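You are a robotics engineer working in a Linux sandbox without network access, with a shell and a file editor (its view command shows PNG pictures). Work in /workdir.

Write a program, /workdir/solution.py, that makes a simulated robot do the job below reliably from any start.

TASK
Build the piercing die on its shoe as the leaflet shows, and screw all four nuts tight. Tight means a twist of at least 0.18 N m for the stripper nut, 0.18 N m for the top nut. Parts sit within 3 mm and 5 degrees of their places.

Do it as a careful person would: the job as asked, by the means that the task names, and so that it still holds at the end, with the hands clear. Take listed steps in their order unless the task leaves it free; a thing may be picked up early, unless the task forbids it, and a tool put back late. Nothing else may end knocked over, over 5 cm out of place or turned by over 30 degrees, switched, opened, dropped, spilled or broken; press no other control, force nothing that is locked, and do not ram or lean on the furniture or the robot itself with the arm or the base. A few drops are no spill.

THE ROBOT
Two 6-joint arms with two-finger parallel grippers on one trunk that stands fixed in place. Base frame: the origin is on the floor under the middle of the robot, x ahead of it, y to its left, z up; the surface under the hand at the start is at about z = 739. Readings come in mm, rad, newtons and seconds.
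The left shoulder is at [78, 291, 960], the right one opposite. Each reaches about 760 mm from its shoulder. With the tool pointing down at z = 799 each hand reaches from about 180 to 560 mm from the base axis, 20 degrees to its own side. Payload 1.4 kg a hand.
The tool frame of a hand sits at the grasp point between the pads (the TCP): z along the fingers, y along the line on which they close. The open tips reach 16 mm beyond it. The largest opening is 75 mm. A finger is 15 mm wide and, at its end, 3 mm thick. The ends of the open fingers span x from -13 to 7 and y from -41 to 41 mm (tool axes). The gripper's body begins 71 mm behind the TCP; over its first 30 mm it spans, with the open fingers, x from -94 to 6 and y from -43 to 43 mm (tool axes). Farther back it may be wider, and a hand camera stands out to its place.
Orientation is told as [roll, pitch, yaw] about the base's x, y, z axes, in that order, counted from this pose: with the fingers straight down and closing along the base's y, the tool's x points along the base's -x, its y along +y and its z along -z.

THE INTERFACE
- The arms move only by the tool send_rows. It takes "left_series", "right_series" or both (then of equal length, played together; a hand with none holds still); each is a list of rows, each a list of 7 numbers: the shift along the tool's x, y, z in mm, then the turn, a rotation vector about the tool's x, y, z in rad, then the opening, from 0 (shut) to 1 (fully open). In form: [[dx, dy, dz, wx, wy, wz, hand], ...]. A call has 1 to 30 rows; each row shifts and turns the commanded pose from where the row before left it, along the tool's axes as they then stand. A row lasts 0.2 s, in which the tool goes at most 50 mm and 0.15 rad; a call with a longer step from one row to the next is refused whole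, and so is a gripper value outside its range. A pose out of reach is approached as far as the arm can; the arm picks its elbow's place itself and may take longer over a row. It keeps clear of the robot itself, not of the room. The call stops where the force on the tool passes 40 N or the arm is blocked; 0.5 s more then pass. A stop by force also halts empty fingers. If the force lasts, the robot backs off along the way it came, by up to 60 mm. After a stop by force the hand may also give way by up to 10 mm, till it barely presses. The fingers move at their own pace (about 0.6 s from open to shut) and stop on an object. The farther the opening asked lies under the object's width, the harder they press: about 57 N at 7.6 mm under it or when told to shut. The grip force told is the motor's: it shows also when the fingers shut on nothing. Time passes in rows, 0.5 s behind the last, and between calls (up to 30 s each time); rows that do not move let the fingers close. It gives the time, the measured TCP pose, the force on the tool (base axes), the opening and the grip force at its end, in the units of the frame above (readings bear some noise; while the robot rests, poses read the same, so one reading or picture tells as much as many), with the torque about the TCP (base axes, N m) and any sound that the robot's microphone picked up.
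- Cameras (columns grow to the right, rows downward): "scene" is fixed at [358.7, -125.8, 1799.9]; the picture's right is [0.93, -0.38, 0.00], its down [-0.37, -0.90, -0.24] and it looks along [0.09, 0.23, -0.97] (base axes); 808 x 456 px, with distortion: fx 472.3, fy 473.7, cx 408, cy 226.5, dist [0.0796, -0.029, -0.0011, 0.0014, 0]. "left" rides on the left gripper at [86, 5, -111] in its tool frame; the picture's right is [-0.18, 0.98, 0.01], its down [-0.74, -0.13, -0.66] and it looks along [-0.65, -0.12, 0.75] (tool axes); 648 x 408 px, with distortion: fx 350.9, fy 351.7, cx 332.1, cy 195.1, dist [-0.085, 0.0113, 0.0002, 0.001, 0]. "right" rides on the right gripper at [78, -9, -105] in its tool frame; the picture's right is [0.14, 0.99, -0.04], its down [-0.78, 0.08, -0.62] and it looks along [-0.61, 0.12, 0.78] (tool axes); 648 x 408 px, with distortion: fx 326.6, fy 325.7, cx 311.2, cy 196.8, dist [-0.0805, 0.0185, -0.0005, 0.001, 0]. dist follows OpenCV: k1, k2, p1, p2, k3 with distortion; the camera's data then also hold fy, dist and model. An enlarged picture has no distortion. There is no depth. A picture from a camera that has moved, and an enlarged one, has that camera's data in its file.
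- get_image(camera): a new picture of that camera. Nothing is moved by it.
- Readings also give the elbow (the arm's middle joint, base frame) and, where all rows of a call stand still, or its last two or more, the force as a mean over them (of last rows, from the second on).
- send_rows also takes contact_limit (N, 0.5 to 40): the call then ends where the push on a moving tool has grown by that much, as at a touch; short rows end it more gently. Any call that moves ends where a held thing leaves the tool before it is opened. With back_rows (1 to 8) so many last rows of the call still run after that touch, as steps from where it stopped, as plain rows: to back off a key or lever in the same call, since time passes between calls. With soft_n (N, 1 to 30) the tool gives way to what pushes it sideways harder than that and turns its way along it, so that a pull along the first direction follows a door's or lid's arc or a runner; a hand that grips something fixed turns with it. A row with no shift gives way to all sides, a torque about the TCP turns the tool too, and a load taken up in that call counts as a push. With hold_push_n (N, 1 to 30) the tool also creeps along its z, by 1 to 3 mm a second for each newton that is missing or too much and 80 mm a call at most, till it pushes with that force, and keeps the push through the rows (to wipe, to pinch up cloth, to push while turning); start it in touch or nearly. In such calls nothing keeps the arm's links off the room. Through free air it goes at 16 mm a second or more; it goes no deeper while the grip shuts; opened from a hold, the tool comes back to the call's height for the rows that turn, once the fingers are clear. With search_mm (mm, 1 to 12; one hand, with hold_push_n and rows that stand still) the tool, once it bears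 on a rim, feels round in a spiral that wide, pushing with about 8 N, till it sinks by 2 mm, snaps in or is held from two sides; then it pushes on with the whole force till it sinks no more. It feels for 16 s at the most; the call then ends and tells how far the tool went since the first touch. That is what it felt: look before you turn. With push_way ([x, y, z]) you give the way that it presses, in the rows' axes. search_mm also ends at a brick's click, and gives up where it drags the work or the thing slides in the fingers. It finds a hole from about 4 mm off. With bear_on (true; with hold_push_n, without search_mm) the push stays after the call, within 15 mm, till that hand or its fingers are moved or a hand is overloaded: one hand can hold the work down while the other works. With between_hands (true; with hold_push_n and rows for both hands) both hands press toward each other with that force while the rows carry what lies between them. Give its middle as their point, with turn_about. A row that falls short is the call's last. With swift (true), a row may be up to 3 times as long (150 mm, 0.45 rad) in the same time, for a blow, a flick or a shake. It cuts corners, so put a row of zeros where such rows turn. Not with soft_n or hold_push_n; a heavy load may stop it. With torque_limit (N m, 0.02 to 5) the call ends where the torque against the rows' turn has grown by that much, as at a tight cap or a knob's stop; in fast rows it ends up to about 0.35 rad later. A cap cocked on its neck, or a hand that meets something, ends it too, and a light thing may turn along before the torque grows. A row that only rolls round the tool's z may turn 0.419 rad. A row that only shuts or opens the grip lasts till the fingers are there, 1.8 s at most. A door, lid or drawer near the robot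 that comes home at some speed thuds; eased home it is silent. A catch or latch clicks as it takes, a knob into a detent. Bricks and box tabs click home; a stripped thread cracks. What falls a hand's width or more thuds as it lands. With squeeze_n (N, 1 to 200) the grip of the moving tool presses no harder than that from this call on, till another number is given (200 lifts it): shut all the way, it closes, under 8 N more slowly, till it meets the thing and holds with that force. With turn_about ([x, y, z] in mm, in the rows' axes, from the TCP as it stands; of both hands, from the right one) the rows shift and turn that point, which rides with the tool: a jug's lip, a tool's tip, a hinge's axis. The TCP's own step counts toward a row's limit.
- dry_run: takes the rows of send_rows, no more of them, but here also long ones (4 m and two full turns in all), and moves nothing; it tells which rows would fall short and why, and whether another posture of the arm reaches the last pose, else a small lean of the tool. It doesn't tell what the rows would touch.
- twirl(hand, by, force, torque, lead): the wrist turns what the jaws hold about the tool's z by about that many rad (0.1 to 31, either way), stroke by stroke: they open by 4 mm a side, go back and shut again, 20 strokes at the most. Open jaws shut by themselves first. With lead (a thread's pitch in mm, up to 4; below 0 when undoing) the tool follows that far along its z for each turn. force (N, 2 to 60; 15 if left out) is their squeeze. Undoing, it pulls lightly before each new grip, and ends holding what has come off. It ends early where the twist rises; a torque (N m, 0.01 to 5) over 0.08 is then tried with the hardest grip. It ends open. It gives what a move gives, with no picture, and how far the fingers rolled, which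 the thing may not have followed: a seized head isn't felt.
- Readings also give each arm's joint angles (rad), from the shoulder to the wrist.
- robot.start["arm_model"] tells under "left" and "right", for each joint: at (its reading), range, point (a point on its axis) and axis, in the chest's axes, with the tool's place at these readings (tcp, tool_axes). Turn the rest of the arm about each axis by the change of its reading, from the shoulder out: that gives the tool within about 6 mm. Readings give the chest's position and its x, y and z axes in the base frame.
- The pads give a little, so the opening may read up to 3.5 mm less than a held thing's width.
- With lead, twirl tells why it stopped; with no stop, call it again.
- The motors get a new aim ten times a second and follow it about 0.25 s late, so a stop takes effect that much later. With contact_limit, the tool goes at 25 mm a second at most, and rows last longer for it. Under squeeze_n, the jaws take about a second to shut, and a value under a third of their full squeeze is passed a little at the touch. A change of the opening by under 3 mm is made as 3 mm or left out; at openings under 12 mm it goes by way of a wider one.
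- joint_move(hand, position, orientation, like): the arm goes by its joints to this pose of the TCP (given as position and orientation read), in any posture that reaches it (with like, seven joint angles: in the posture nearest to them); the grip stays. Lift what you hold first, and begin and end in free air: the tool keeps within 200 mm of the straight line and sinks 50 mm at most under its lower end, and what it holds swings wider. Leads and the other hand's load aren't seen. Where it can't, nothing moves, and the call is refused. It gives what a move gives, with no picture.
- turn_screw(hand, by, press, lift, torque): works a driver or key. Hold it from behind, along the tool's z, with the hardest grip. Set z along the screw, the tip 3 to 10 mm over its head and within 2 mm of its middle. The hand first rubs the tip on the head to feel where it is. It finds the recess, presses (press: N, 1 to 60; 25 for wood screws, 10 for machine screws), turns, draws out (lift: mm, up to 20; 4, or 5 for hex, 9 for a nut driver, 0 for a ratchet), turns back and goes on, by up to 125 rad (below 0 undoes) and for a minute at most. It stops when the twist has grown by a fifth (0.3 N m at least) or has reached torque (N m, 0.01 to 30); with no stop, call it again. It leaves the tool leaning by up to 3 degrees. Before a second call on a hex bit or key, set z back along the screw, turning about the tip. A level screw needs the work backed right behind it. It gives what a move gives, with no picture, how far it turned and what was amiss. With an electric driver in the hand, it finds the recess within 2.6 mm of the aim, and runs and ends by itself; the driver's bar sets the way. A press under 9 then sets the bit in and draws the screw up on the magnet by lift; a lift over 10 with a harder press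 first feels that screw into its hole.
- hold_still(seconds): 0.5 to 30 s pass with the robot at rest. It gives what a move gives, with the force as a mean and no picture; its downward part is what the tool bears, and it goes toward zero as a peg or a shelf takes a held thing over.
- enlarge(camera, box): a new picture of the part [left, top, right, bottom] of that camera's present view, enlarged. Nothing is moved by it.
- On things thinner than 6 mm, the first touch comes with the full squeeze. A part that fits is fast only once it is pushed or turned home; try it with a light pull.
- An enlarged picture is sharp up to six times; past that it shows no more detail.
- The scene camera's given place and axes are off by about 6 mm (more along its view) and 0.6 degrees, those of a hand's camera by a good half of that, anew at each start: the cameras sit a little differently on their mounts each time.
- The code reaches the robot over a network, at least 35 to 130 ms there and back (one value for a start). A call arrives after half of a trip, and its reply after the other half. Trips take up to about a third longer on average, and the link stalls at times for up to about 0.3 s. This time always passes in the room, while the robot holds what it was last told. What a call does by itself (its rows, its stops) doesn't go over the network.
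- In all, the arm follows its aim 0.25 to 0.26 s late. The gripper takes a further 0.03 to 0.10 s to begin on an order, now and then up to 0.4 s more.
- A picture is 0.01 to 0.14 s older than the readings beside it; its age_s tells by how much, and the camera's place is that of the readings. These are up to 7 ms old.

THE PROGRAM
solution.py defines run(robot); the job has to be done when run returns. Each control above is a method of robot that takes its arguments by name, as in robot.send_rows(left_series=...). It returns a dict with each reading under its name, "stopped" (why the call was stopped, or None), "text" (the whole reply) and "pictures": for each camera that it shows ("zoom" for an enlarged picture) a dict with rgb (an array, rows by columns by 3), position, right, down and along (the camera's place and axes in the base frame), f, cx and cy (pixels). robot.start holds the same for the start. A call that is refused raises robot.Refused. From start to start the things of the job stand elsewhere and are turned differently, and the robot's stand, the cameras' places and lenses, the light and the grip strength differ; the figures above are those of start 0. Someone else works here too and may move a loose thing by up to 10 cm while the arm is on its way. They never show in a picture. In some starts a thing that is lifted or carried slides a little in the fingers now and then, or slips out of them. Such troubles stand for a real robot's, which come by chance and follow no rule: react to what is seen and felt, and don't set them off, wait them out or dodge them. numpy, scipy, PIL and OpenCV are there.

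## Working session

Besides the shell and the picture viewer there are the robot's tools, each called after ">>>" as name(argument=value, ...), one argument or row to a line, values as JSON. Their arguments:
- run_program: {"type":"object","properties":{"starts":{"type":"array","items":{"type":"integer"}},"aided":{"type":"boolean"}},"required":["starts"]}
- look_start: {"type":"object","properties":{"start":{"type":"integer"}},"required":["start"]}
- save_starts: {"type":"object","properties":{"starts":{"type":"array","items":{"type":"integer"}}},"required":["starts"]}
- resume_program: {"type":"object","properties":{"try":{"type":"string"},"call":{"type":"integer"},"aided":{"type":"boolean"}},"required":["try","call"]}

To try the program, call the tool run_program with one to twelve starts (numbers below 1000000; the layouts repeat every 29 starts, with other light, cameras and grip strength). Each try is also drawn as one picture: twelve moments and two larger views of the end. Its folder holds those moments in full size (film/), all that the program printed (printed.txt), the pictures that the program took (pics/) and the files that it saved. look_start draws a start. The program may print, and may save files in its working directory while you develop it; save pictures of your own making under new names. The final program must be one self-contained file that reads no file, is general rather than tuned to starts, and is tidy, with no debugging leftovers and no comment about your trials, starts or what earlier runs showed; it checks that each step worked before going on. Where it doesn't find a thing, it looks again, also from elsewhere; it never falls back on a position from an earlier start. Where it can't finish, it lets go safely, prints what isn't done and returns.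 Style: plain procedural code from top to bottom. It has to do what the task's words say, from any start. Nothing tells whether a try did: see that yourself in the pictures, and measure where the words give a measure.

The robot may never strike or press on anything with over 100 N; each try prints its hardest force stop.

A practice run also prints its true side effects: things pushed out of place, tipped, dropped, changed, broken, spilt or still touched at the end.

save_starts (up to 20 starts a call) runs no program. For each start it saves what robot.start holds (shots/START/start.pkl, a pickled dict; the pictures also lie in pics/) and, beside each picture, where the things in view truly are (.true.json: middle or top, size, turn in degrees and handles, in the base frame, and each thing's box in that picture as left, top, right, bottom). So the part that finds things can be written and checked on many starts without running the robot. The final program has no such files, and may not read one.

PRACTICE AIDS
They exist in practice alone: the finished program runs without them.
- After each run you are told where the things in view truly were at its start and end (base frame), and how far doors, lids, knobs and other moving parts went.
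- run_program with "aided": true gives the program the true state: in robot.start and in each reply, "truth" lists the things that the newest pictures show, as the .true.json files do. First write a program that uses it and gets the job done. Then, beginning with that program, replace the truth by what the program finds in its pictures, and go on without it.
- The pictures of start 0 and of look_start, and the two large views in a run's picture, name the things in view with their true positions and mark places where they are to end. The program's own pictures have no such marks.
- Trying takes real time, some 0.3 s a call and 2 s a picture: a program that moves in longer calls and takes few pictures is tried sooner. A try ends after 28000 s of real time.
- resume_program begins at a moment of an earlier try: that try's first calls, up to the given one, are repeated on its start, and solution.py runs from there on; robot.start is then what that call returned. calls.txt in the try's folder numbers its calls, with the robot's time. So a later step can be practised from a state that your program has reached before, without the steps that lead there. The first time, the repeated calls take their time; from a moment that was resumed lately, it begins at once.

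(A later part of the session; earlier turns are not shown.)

```bash
cd /workdir && cat src/10_base.py src/30_arm.py; cat dev/hooks.py; cat tmp/rp.py tmp/t1.py
```

```text
"""Builds the piercing die on its shoe and screws its four nuts tight.

Lengths are in mm and angles in rad. A pose is a 4 x 4 matrix; the pose of a
part has its origin in the middle of the part's foot, with z up.
"""
from collections import namedtuple
from contextlib import suppress
from types import SimpleNamespace as Record

import cv2
import numpy as np

HANDS = ('left', 'right')
UP = np.array([0., 0., 1.])

world = Record()
arms = {}


class Unfinished(Exception):
    """A step that could not be done."""


class Missing(Exception):
    """A thing, given as the argument, is not where it should be."""


# ---------------------------------------------------------------- geometry

def rotation(vector):
    return cv2.Rodrigues(np.asarray(vector, float))[0]


def rotation_vector(pose):
    return cv2.Rodrigues(np.ascontiguousarray(pose[:3, :3]))[0].ravel()


def frame(place=(0, 0, 0), axes=np.eye(3)):
    pose = np.eye(4)
    pose[:3, :3], pose[:3, 3] = axes, place
    return pose


def upright(place, yaw=0.):
    return frame(place, rotation(yaw * UP))


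def inverse(pose):
    return np.linalg.inv(pose)


def carry(pose, points):
    return np.asarray(points, float) @ pose[:3, :3].T + pose[:3, 3]


def shifted(pose, shift):
    return frame(shift) @ pose


def turned(pose, vector, about=None):
    """The pose turned by a rotation vector about a point (its own origin if none is given)."""
    about = pose[:3, 3] if about is None else np.asarray(about, float)
    return frame(about, rotation(vector)) @ frame(-about) @ pose


def difference(start, end):
    """Shift and rotation vector from one pose to another, in the base's axes."""
    return np.r_[end[:3, 3] - start[:3, 3], rotation_vector(end[:3, :3] @ start[:3, :3].T)]


def stepped(pose, step):
    return shifted(turned(pose, step[3:]), step[:3])


def yaw_of(pose):
    return np.arctan2(-pose[0, 1], pose[1, 1])


def level(pose):
    return upright(pose[:3, 3], yaw_of(pose))


def lean_of(pose):
    return np.arccos(np.clip(pose[2, 2], -1, 1))


def wrapped(angle, period=2 * np.pi):
    return (angle + period / 2) % period - period / 2


def length(vectors):
    return np.linalg.norm(vectors, axis=-1)


def unit(vectors):
    return vectors / (length(vectors)[..., None] + 1e-12)


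def tool_axes(yaw, tilt):
    """Fingers down, camera behind them as seen along yaw, then tilted to point forward."""
    return rotation(yaw * UP) @ rotation([0, np.pi - tilt, 0])


# -------------------------------------------------------------------- arms
# Joints: swing, shoulder, elbow (0 when straight), wrist pitch, wrist sway, wrist roll.
# The readings come from the motors; arm.offset is what the true joints have more than they.

SHOULDERS = {'left': np.array([60., 300., 960.]), 'right': np.array([60., -300., 960.])}
SHOULDER_OFFSET, UPPER_ARM, FOREARM, WRIST_LINK, ELBOW_BEND = 20., 264., 252.3, 73.8, .2399
WRIST_IN_TOOL = np.array([-44., 0., -166.4])
LOWEST = np.array([-2.5, -1.5, .25, -1.52, -1.5, -2.04])
HIGHEST = np.array([2.5, 2.0, 2.75, 1.52, 1.5, 2.04])
JOINT_LAG = np.array([.0012, .0035, .001, .007, .008, .0095])
FULL_OPENING = 75.
TIP = np.array([1., 0., 16.])


def joints_of(hand, poses):
    """Inverse kinematics, also of stacked poses; out of reach the elbow comes out as 0."""
    x, y, z, place = (poses[..., :3, i] for i in range(4))
    wrist = place + WRIST_IN_TOOL[0] * x + WRIST_IN_TOOL[2] * z - SHOULDERS[hand]
    swing = np.arctan2(wrist[..., 1], wrist[..., 0])
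    cos, sin = np.cos(swing), np.sin(swing)
    x_side, y_side, z_side = (axis[..., 1] * cos - axis[..., 0] * sin for axis in (x, y, z))
    pitch = np.arctan2(z[..., 0] * cos + z[..., 1] * sin, z[..., 2]) % (2 * np.pi)
    out = np.hypot(wrist[..., 0], wrist[..., 1]) - SHOULDER_OFFSET - WRIST_LINK * np.sin(pitch)
    high = wrist[..., 2] - WRIST_LINK * np.cos(pitch)
    elbow = np.arccos(np.clip((out ** 2 + high ** 2 - UPPER_ARM ** 2 - FOREARM ** 2) / (2 * UPPER_ARM * FOREARM), -1, 1))
    shoulder = np.arctan2(out, high) - np.arctan2(FOREARM * np.sin(elbow), UPPER_ARM + FOREARM * np.cos(elbow))
    return np.stack([swing, shoulder, elbow, pitch - shoulder - elbow - ELBOW_BEND,
                     np.arcsin(np.clip(z_side, -1, 1)), np.arctan2(-x_side, y_side)], -1)


def kinematics(hand, joints):
    """The tool's pose at these joint angles, and its Jacobian."""
    swing, shoulder, elbow, bend, sway, roll = joints
    ahead, side = np.array([np.cos(swing), np.sin(swing), 0]), np.array([-np.sin(swing), np.cos(swing), 0])
    points = [SHOULDERS[hand], SHOULDERS[hand] + SHOULDER_OFFSET * ahead]
    for link, angle in ((UPPER_ARM, shoulder), (FOREARM, shoulder + elbow), (WRIST_LINK, shoulder + elbow + ELBOW_BEND + bend)):
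        along = np.sin(angle) * ahead + np.cos(angle) * UP
        points.append(points[-1] + link * along)
    across = np.cos(angle) * ahead - np.sin(angle) * UP
    z = np.cos(sway) * along + np.sin(sway) * side
    level = np.cos(sway) * side - np.sin(sway) * along
    axes = np.array([np.cos(roll) * across - np.sin(roll) * level, np.cos(roll) * level + np.sin(roll) * across, z]).T
    pose = frame(points[-1] - axes @ WRIST_IN_TOOL, axes)
    hinges = np.array([UP, side, side, side, -across, -z])
    return pose, np.hstack([np.cross(hinges, pose[:3, 3] - np.array(points + points[-1:])), hinges]).T


def joint_range(arm):
    """The true joint angles within which both they and the readings keep to the limits."""
    return LOWEST + np.maximum(arm.offset, 0), HIGHEST + np.minimum(arm.offset, 0)


def joint_margin(arm, poses):
    """How far the joint nearest to its limit is from it; for the elbow, 150 mm of reach count as 1."""
    joints, (low, high) = joints_of(arm.hand, poses), joint_range(arm)
    return np.minimum(np.minimum(joints - low, high - joints).min(-1), .43 * (joints[..., 2] ** 2 - low[2] ** 2))


def motor_pose(arm, pose):
    return kinematics(arm.hand, joints_of(arm.hand, pose) - arm.offset)[0]


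def true_pose(arm, reading):
    return kinematics(arm.hand, joints_of(arm.hand, reading) + arm.offset)[0]


def take_readings(reply):
    for hand, arm in arms.items():
        roll, pitch, yaw = reply[hand + '_orientation']
        axes = rotation([0, 0, yaw]) @ rotation([0, pitch, 0]) @ rotation([roll, 0, 0]) @ np.diag([-1., 1., -1.])
        arm.reading = frame(reply[hand + '_position'], axes)
        arm.pose = true_pose(arm, arm.reading)
        arm.opening = reply[hand + '_opening']
        arm.force = np.array(reply.get(hand + '_mean force', reply[hand + '_contact_force']))
        arm.torque = np.array(reply[hand + '_ft_torque'])
        if arm.held:
            arm.held.pose = arm.pose @ arm.hold


def row_to(arm, command):
    """The row that takes the robot's commanded pose to this one, in the tenths of a mm that it counts in."""
    step = inverse(arm.command) @ command
    row = np.r_[step[:3, 3].round(1), rotation_vector(step).round(5), arm.grip / FULL_OPENING]
    arm.command = arm.command @ frame(row[:3], rotation(row[3:6]))
    return row.tolist()


def play(arm, poses, rest=1, **limits):
    """Sends a row for each of these true poses, leading each joint by its friction, and then rows of rest."""
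    joints = joints_of(arm.hand, arm.reading)
    rows = []
    for pose in poses:
        wanted = joints_of(arm.hand, pose) - arm.offset
        wanted += JOINT_LAG * np.clip((wanted - joints) / .001, -1, 1)
        joints = np.clip(joints, wanted - JOINT_LAG, wanted + JOINT_LAG)
        start = arm.command
        move = difference(start, kinematics(arm.hand, wanted)[0])
        count = 1 + int(max(length(move[:3]) / 49, length(move[3:]) / .149) / (3 if limits.get('swift') else 1))
        rows += [row_to(arm, stepped(start, move * (i + 1) / count)) for i in range(count)]
        arm.aim = pose
    rows += [row_to(arm, arm.command)] * rest
    for first in range(0, len(rows), 30):
        reply = world.robot.send_rows(**{arm.hand + '_series': rows[first:first + 30]}, **limits)
        take_readings(reply)
        if reply['stopped'] or any('out of reach' in key for key in reply):
            arm.command, arm.aim = arm.reading, arm.pose
            break
    if arm.held and (arm.opening < .5 * arm.width or 'left the tool' in str(reply['stopped'])):
        thing, arm.held = arm.held, None
        raise Missing(thing)
    return reply


def gentle(count):
    """Shares of a way, row by row, with a gentle start and end."""
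    speeds = np.minimum(1, .4 * np.minimum(np.arange(count) + 1, count - np.arange(count)))
    return np.cumsum(speeds) / speeds.sum()


def paced(path, step, turn):
    """Poses along a path of poses, at most a step and a turn apart."""
    moves = np.array([difference(a, b) for a, b in zip(path, path[1:])])
    marks = np.r_[0, np.cumsum(np.maximum(length(moves[:, :3]) / step, length(moves[:, 3:]) / turn) + 1e-9)]
    places = np.interp(gentle(int(np.ceil(marks[-1] + min(marks[-1], 1.5)))) * marks[-1], marks, np.arange(len(path)))
    legs = np.minimum(places.astype(int), len(moves) - 1)
    return [stepped(path[leg], moves[leg] * (place - leg)) for leg, place in zip(legs, places)]


def glide(arm, goal, step=15., rest=1, **limits):
    """Moves the aim in a straight line."""
    return play(arm, paced([arm.aim, goal], step, .13), rest, **limits)


def set_grip(arm, opening, rest=3, **limits):
    arm.grip = float(np.clip(opening, 0, FULL_OPENING))
    play(arm, [], rest, **limits)


def within_reach(arm, pose):
    """The pose, pitched forward and drawn in as far as the joints ask for."""
    ahead = unit((pose[:3, 3] - SHOULDERS[arm.hand]) * [1, 1, 0])
    low, high = joint_range(arm)
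    for _ in range(60):
        joints = joints_of(arm.hand, pose)
        if joints[2] > low[2] and joints[3] < high[3]:
            break
        pose = shifted(turned(pose, .015 * np.cross(ahead, UP)), -.5 * ahead)
    return kinematics(arm.hand, np.clip(joints, low, high))[0]


def travel(arm, goal):
    """Moves to a goal over everything that stands on the bench. Where the free hand ends off it, its command has drifted."""
    goal, arm.watching = within_reach(arm, goal), False
    for _ in range(4):
        play(arm, paced(free_path(arm, goal), 20 if arm.held else 40, .13))
        drift, miss = difference(arm.aim, arm.pose), difference(goal, arm.pose)
        if length(arm.force) < 15:
            arm.command = stepped(arm.command, drift * max(.3, 1 - 5 / (length(drift[:3]) + 120 * length(drift[3:]) + .1)))
        if length(miss[:3]) < 14 and length(miss[3:]) < .1:
            return
        arm.aim = arm.pose
    raise Unfinished('the %s arm is held up on its way' % arm.hand)


def joint_line(arm, ends, step):
    """The poses that the tool passes when all joints turn evenly from one end to the other."""
    first, last = joints_of(arm.hand, np.array(ends))
    return np.array([kinematics(arm.hand, joints)[0] for joints in np.linspace(first, last, 3 + int(abs(last - first).max() / step))])


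def free_path(arm, goal):
    """Poses on the way to a goal. A part is carried only as high as the things under it ask for, so that it cannot fall far."""
    ends, balls, things = np.array([within_reach(arm, arm.aim), goal]), body_points(arm), obstacles(arm.held)
    line = joint_line(arm, ends, .04)
    raised = lambda index, height: within_reach(arm, shifted(line[index], (height - line[index, 2, 3]) * UP))
    away = length(line[:, None, :3, 3] - ends[:, :3, 3]) + 60 * length(line[:, None, :3, 1] - ends[:, :3, 1])
    margins = np.minimum((np.maximum(clearance(ends, balls, things) - 1, 6) + .5 * away).min(1), 20 if arm.held else 28)
    heights, low = np.maximum(line[:, 2, 3], ends[:, 2, 3].min()), np.arange(len(line))
    while len(low) and heights.max() < world.table + 330:
        lack = margins[low] - clearance(np.array([raised(index, heights[index]) for index in low]), balls, things)
        low = low[lack > 0]
        heights[low] += np.maximum(lack[lack > 0], 6)
    marks = np.r_[0, np.cumsum(length(np.diff(line[:, :2, 3], axis=0)))]
    heights = (heights - bool(arm.held) * np.maximum(abs(marks[:, None] - marks) - 15, 0)).max(1)
    up, down = ([raised(index, height) for height in np.arange(line[index, 2, 3], heights[index], 20)] for index in (0, -1))
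    return [arm.aim] + up + [raised(*entry) for entry in enumerate(heights)] + down[::-1]


# -------------------------------------------------------------- collisions

# Sections of a finger: z, x of its front edge, thickness; its back is flat.
FINGER = np.array([[16, -4, 3.4], [6, -13, 5.2], [-11, -26, 8.2], [-54, -52, 25.5], [-71, -60, 25.5]])
FINGER_BACK = 6.5
TRUNK = np.array([slab(380, 940, 0, 790, 832)] + [rod(x, y, 156, 0, 1000) for x, y, _ in SHOULDERS.values()])


def hand_points(arm, opening, grain=3.):
    """Balls (x, y, z, radius) that cover the hand, in the tool's frame."""
    balls = []
    for z in np.r_[np.arange(16, -20, -.8 * grain), np.arange(-20, -70, -2 * grain)]:
        front, thick = (np.interp(-z, -FINGER[:, 0], FINGER[:, i]) for i in (1, 2))
        corners = np.array([(front, 0), (front, thick), (FINGER_BACK, thick), (FINGER_BACK, 0)])
        rim = [point for a, b in zip(corners, corners[1:])
               for point in np.linspace(a, b, 1 + int(length(b - a) / grain / (1.4 if z > -20 else 3)), endpoint=False)]
        balls += [(x, side * (opening / 2 + y), z, 0) for x, y in rim + [corners[-1]] for side in (1, -1)]
    balls += [(x, y, -76, 13) for x in (-80, -55, -30, -5) for y in (-36, -18, 0, 18, 36)]
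    balls += [(-44, y, -112, 12) for y in (-90, -70, 70, 90)]
    eye = arm.mount[:3, 3] - 10 * arm.mount[:3, 2]
    balls += [(*eye, 30), (45, 0, -125, 24), (-44, 0, -120, 52), (*WRIST_IN_TOOL, 50)]
    return np.array(balls, float)


def body_points(arm):
    """Balls that cover the hand and what it holds."""
    balls = hand_points(arm, max(arm.opening, arm.grip), 8)
    if arm.held:
        long, wide, _, _, top = solids_of(arm.held)[0, 2:7]
        faces = [(x, y, z) for x in np.linspace(-long, long, 7) for y in (-wide, 0, wide) for z in (0, top / 2, top)]
        balls = np.vstack([balls, np.c_[carry(arm.hold, faces), np.zeros(len(faces))]])
    return balls


def cover_of(thing):
    """A level pose and solids in its frame that cover a thing."""
    if lean_of(thing.pose) < .2:
        return level(thing.pose), solids_of(thing)
    pose = upright(middle_of(thing), yaw_of(thing.pose))
    long, wide, top = carry(inverse(pose), box_corners(thing)).max(0)
    return pose, np.array([slab(2 * long, 2 * wide, 0, 0, top)])


def beside(points, solid):
    """How far points lie outside a solid's outline."""
    x, y, long, wide, radius = solid[:5]
    past = abs(points[..., :2] - [x, y]) - [long - radius, wide - radius]
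    return length(np.maximum(past, 0)) + np.minimum(past.max(-1), 0) - radius


def clearance(poses, balls, things, bench=True):
    """Least distance of the balls, at each of the tool's poses, from the trunk, the things and all that is under them."""
    points = (balls[:, :3] @ poses[:, :3, :3].transpose(0, 2, 1) + poses[:, None, :3, 3]).astype(np.float32)
    radii = np.broadcast_to(balls[:, 3], points.shape[:2])
    room = points[..., 2] - world.table - radii if bench else np.full(radii.shape, 30.)
    for pose, solids in [(frame(), TRUNK)] + [cover_of(thing) for thing in things]:
        near = points[..., 2] - radii < pose[2, 3] + solids[:, 6].max() + 30
        extent = abs(pose[:2, :2]) @ (abs(solids[:, :2]) + solids[:, 2:4]).max(0)
        for axis in (0, 1):
            near &= abs(points[..., axis] - pose[axis, 3]) - radii < extent[axis] + 30
        if near.any():
            local = carry(inverse(pose), points[near])
            gap = room[near]
            for solid in solids:
                flat, high = beside(local, solid), local[:, 2] - solid[6]
                outside = np.hypot(np.maximum(flat, 0), np.maximum(high, 0))
                gap = np.minimum(gap, outside + np.minimum(np.maximum(flat, high), 0) - radii[near])
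            room[near] = gap
    return room.min(1)


def arm_gap(poses):
    """How far apart the two arms are as seen from above, with their tools at these poses (by hand)."""
    discs = []
    for hand, pose in poses.items():
        balls = hand_points(arms[hand], FULL_OPENING, 30)
        forearm = np.linspace(carry(pose, WRIST_IN_TOOL), SHOULDERS[hand], 8)
        discs.append(np.vstack([np.c_[carry(pose, balls[:, :3])[:, :2], balls[:, 3]], np.c_[forearm[:, :2], np.full(8, 55)]]))
    return (length(discs[0][:, None, :2] - discs[1][:, :2]) - discs[0][:, None, 2] - discs[1][:, 2]).min()
# development hooks: logging, truth, pictures
import glob,pickle,time,os,sys,traceback
for _f in sorted(glob.glob(SRC+'/*.py')): exec(compile(open(_f).read(),_f,'exec'))
np.set_printoptions(precision=2,suppress=True,linewidth=200)
from PIL import Image
D=Record(calls=0,log=None,truth={},clock=0,npic=0,save=True,t0=time.time(),lastreply=None,verbose=False)
def log(*a):
    if D.log is None: D.log=open('log.txt','w')
    print('[%d %.0f]'%(D.calls,D.clock),*[round(float(x),2) if isinstance(x,(float,np.floating)) else x for x in a],file=D.log,flush=True)
def deg(d): return np.r_[d[:3],np.degrees(d[3:])]
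STD=('stopped','text','clock','chest position','chest axes','pictures','truth','arm_model','stops so far')
class Wrap:
    def __init__(s,r): s.r=r;s.start=r.start;s.Refused=r.Refused
    def __getattr__(s,n):
        def f(**k):
            D.calls+=1
            if time.time()-D.t0>getattr(D,'limit',1e9): raise RuntimeError('dev time limit')
            r=getattr(s.r,n)(**k)
            D.clock=r.get('clock',D.clock)
            if 'truth' in r: D.truth=r['truth']
            ex={a:b for a,b in r.items() if a not in STD and not a.startswith(('left_','right_')) and 'joints allow' not in a}
            if 'left_position' in r: D.lastreply=r
            if r.get('stopped') or (ex and n not in('enlarge','get_image')): log('  !',n,r.get('stopped'),ex)
            return r
        return f
def draw(view,edges):
    im=(255*(view.rgb/255.)**.7).astype(np.uint8)
    for p in edges:
        q=np.round(p).astype(int)
        if 0<=q[0]<im.shape[1]-1 and 0<=q[1]<im.shape[0]-1: im[q[1]:q[1]+2,q[0]:q[0]+2]=(255,0,255)
    return im
def sheet(ims,name,cols=3):
    ims=[cv2.resize(i,ims[0].shape[1::-1]) for i in ims]
    while len(ims)%cols: ims.append(ims[0]*0)
    Image.fromarray(np.vstack([np.hstack(ims[i:i+cols]) for i in range(0,len(ims),cols)])).save(name)
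def snap(view,edges,label):
    D.npic+=1
    if D.save:
        os.makedirs('dbg',exist_ok=True)
        im=draw(view,edges);cv2.putText(im,'%d %s'%(D.npic,label),(4,14),0,.5,(255,255,0),1)
        cv2.imwrite('dbg/%04d.jpg'%D.npic,im[...,::-1],[1,88])
    return D.npic
_fit_thing=fit_thing
def fit_thing(views,thing,spread,*a,**k):
    f=_fit_thing(views,thing,spread,*a,**k)
    if getattr(D,'quiet',0): return f
    ids=[]
    for v in views:
        p,w=visible_edges(v,thing,f.pose,obstacles(thing),2.)
        ids.append(snap(v,edge_pixels(v,f.pose,p,w)[0] if len(p) else [],'%s %.2f'%(thing.kind,f.share)))
    log('   fit',ids,thing.kind,'share',f.share,f.count,'d',deg(difference(thing.pose,f.pose)))
    return f
_sight_fingers=sight_fingers
def sight_fingers(arm,views):
    f=_sight_fingers(arm,views)
    ids=[snap(v,edge_pixels(v,f.pose,*finger_edges(v.hands[0][1]))[0],'fingers') for v in views]
    for v in views: v.levels={}
    if D.verbose: pickle.dump(views,open('fingers_%s.pkl'%arm.hand,'wb'))
    log('fingers',arm.hand,ids,f.share,f.pose[:3,3],np.sqrt(np.diag(f.covariance))[:3]);return f
def checkpoint(name):
    w={k:v for k,v in vars(world).items() if k!='robot'}
    pickle.dump((w,arms),open('state_%s.pkl'%name,'wb'));log('CHECKPOINT',name,'call',D.calls)
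def restore(robot,path):
    w,a=pickle.load(open(path,'rb'));vars(world).update(w,robot=robot);arms.update(a);cv2.setNumThreads(1)
    for t in world.things: t.shape=SHAPES.get(t.kind,SHAPES['stripper nut'])
    for a in arms.values(): vars(a).setdefault('watching',False);vars(a).setdefault('doubt',0.)
def truth_pose(t): return upright(t['centre'][:2]+[t['foot_top_z'][0]],np.radians(t['yaw']))
def truth_things(tr):
    L=[new_thing(t['name'].replace('die shoe','shoe'),truth_pose(t)) for t in tr]
    for k in('guide pillar','headed punch'):
        a,b=[t.pose[:3,3] for t in L if t.kind==k]
        L.append(new_thing('rack',upright(np.r_[(a+b)[:2]/2,L[0].pose[2,3]],np.arctan2(*(a-b)[1::-1]))))
    return L
def guarded(f):
    def run(robot):
        try: f(Wrap(robot))
        except Exception: log(traceback.format_exc());print('EXC',traceback.format_exc().splitlines()[-1])
        log('end cpu',time.process_time(),'wall',time.time()-D.t0,'MB',__import__('resource').getrusage(0).ru_maxrss//1000)
    return run

def wrap(name,after=None,before=None,quiet=False):
    inner=globals()[name]
    def f(*a,**k):
        if before: before(*a,**k)
        n=D.calls;t=time.process_time();D.quiet=getattr(D,'quiet',0)+quiet
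        try: r=inner(*a,**k)
        except (Missing,Unfinished) as e:
            if not hasattr(e,'told'):
                e.told=1;tb=traceback.extract_tb(e.__traceback__)[-1]
                log('RAISE',name,type(e).__name__,getattr(e.args[0],'kind',e.args[0]),'at',tb.name,tb.lineno)
            raise
        finally: D.quiet-=quiet
        D.n=D.calls-n;D.cpu=time.process_time()-t
        if after: after(r,*a,**k)
        return r
    globals()[name]=f
def show(view,thing,label):
    p,w=visible_edges(view,thing,thing.pose,obstacles(thing),2.)
    return snap(view,edge_pixels(view,thing.pose,p,w)[0] if len(p) else [],label)
def brief(t): return '%s(%.0f,%.0f,%.1f y%.0f l%.0f)'%(t.kind,*t.pose[:2,3],t.pose[2,3]-world.table,np.degrees(yaw_of(t.pose)),np.degrees(lean_of(t.pose)))
def tool(p): return '(%.0f,%.0f,%.0f y%.0f t%.0f)'%(*p[:3,3],np.degrees(yaw_of(p)),np.degrees(np.pi-lean_of(p)))
def _keep(v,*a,**k): D.view=v
wrap('look_at',_keep)
wrap('travel',lambda r,arm,goal:log('   travel',arm.hand,tool(goal),'miss',deg(difference(goal,arm.pose)).round(1)))
wrap('steer',lambda r,arm,goal,*a,**k:log('   steer',D.n,deg(difference(goal,arm.pose)).round(1)))
wrap('match_die',lambda r,view,base:log('match_die',r,brief(base),show(view,base,'match'),'cpu',D.cpu),quiet=True)
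wrap('proposals',quiet=True)
wrap('merged',lambda r,f:r and log('cand',r[0].kind,' '.join('%s w%.0f s%.3f'%(brief(t)[len(t.kind):],t.worth,t.size) for t in r[:5])))
wrap('lying_about',lambda r,view,kind,*a:log('lying',[brief(t) for t in r],show(view,r[0],'lying') if r else snap(view,[],'none')))
wrap('height_on_axis',lambda r,arm,thing,*a:log('   height',r,show(D.view,thing,'height %.1f'%r),true_err(thing)),quiet=True)
wrap('calibrate',lambda r,arm:log('CALIB',arm.hand,r,len(world.sightings),'off',np.degrees(arm.offset),'mount',deg(arm.mount_error),'k %.4f'%world.scale,'table',world.table,brief(world.shoe)))
wrap('survey',lambda r:(log('SURVEY',[brief(t) for t in world.things],'lacking',[s.kind for s in STEPS if lacking(s.kind)]),checkpoint('survey')))
wrap('seek',lambda r,kind,lost:log('SEEK found',brief(world.things[-1])),lambda kind,lost:log('SEEK',kind,lost and brief(lost)))
wrap('find_die',None,lambda base,arm=None:log('FIND_DIE',base.kind))
wrap('grip_part',lambda r,g:log('  gripped',g.arm.opening,'of',g.width,brief(g.thing)),
     lambda g:log('GRIP',brief(g.thing),g.arm.hand,'cost',g.cost,'take',tool(g.thing.pose@g.frame),'give',tool(g.goal@g.frame)))
wrap('press_on_top',lambda r,*a:log('  pressed',D.n))
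wrap('bear_down',lambda r,arm,force,floor:log('   bear',D.n,force,push_of(arm),'over floor',arm.pose[2,3]-floor))
wrap('work_in',lambda r,*a:log('  WORK',r,D.n))
def true_err(thing):
    tr=D.truth if isinstance(D.truth,list) else sum(D.truth.values(),[])
    b=fitted('punch plate') or [world.shoe];b=b[0]
    s=[t for t in tr if t['name']==b.kind.replace('shoe','die shoe')];c=[t for t in tr if t['name']==thing.kind]
    if not s or not c: return ''
    c=min(c,key=lambda t:length(t['centre']-middle_of(thing)));p=truth_pose(s[0]);p=upright(p[:3,3],yaw_of(b.pose)+wrapped(yaw_of(p)-yaw_of(b.pose),np.pi))
    e=middle_of(thing)-carry(b.pose@inverse(p),c['centre'])
    return 'ERR %s tilt %s'%(e.round(1),c.get('tilt')) if length(e)<40 else ''
wrap('miss_of',lambda r,arm,base,seat,*a:log('  miss',deg(r).round(1),'axis',on_axis(arm,r).round(1),'push',push_of(arm),true_err(arm.held)))
wrap('set_down',lambda r,arm,goal:log('  set down'),lambda arm,goal:log('SET_DOWN',goal[:3,3]))
wrap('insert',lambda r,*a:log('  inserted'))
wrap('start_nut',lambda r,*a:log('  nut started'))
wrap('stroke',lambda r,arm,nut,sweep,squeeze,pace:log('  stroke',sweep,squeeze,'twist %.3f'%r,'F',arm.force))
wrap('screw_down',lambda r,*a:log('  tight'))
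wrap('inspect')
wrap('choose_grasp')
wrap('fit_part',lambda r,step,place:log('DONE',step.kind,place,'wall %.0f'%(time.time()-D.t0)),lambda step,place:log('FIT',step.kind,place))
wrap('build',lambda r,step,place:checkpoint('%d'%len(fitted())))
job=run
def carry_on(robot,path,until=None):
    restore(robot,path)
    for step in STEPS:
        base=fitted(step.base)[0]
        for place in sorted(step.places,key=lambda x:-carry(base.pose,[x,0,0])[0])[len(fitted(step.kind)):]:
            if until and len(fitted())>=until: return
            build(step,place)
def where(kind):
    tr=world.robot.r.get_image(camera='scene').get('truth',[]);D.calls+=1
    tr=tr if isinstance(tr,list) else sum(tr.values(),[])
    log('TRUTH',kind,[(t['centre'],t.get('tilt')) for t in tr if t['name']==kind])
wrap('seek',None,lambda kind,lost:where(kind))
wrap('best_lookout',lambda r,arm,worker,place:log('  LOOKOUT',r is not None and tool(r),'worker',tool(worker.pose),'cpu',D.cpu))
def _cc(r,arm,base):
    log('   cross',r,[show(v,arm.held,'cross') for v in D.last_views] if r else '','cpu',D.cpu)
_ft2=fit_thing
def fit_thing(views,*a,**k):
    D.last_views=views
    if len(views)<2: return _ft2(views,*a,**k)
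    f=_fit_thing(views,*a,**k);log('    two',f.share,f.count,deg(difference(a[0].pose,f.pose)).round(1),np.degrees(lean_of(f.pose)));return f
wrap('cross_check_hold',_cc)
exec(open('/workdir/tmp/sv2.py').read())
def replay(run,call,hand,opening):
    """sets the arm to where it was at that picture and makes look() give that picture"""
    f=pics_of('/workdir/runs/'+run)[call]
    p=read(f);a=arms[hand]
    a.reading=camera_pose(p)@inverse(a.told_mount);a.reading[:3,:3]=rotation(rotation_vector(a.reading))
    a.pose=a.aim=true_pose(a,a.reading);a.opening=opening
    if a.held: a.held.pose=a.pose@a.hold
    a.pic=p
    globals()['look']=lambda arm,pts:make_view(arm.pic,arm)
    tf=f[:-5]+'.true.json'
    if os.path.exists(tf):
        D.truth=json.load(open(tf));D.truth=D.truth.get('things') if isinstance(D.truth,dict) else D.truth
    return a
exec(open('/workdir/tmp/rp.py').read())
restore(None,'/workdir/runs/041_start46/state_2.pkl')
a=replay('041_start46',259,'right',0);b=min(loose('die button'),key=lambda t:t.pose[1,3])
seat=frame(np.array([-12,0,14])*world.scale);b.pose=world.shoe.pose@seat
print(sight_die(a,world.shoe,12),brief(world.shoe));p0=a.pose
a=replay('041_start46',260,'right',0);print(deg(difference(p0,a.pose)))
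b.pose=world.shoe.pose@seat;v=look(a,0)
for rise in (0,3,6,9):
    f=fit_thing([v],b,[.1,.1,30,.01,.01,.1],(2,1.2,.8),shifted(b.pose,rise*UP));print(f.share,f.count,(inverse(b.pose)@f.pose)[:3,3])
p,w=visible_edges(v,b,b.pose,obstacles(b),1.);sheet([draw(v,edge_pixels(v,b.pose,p,w)[0])],'/workdir/tmp/a.png',1)
```

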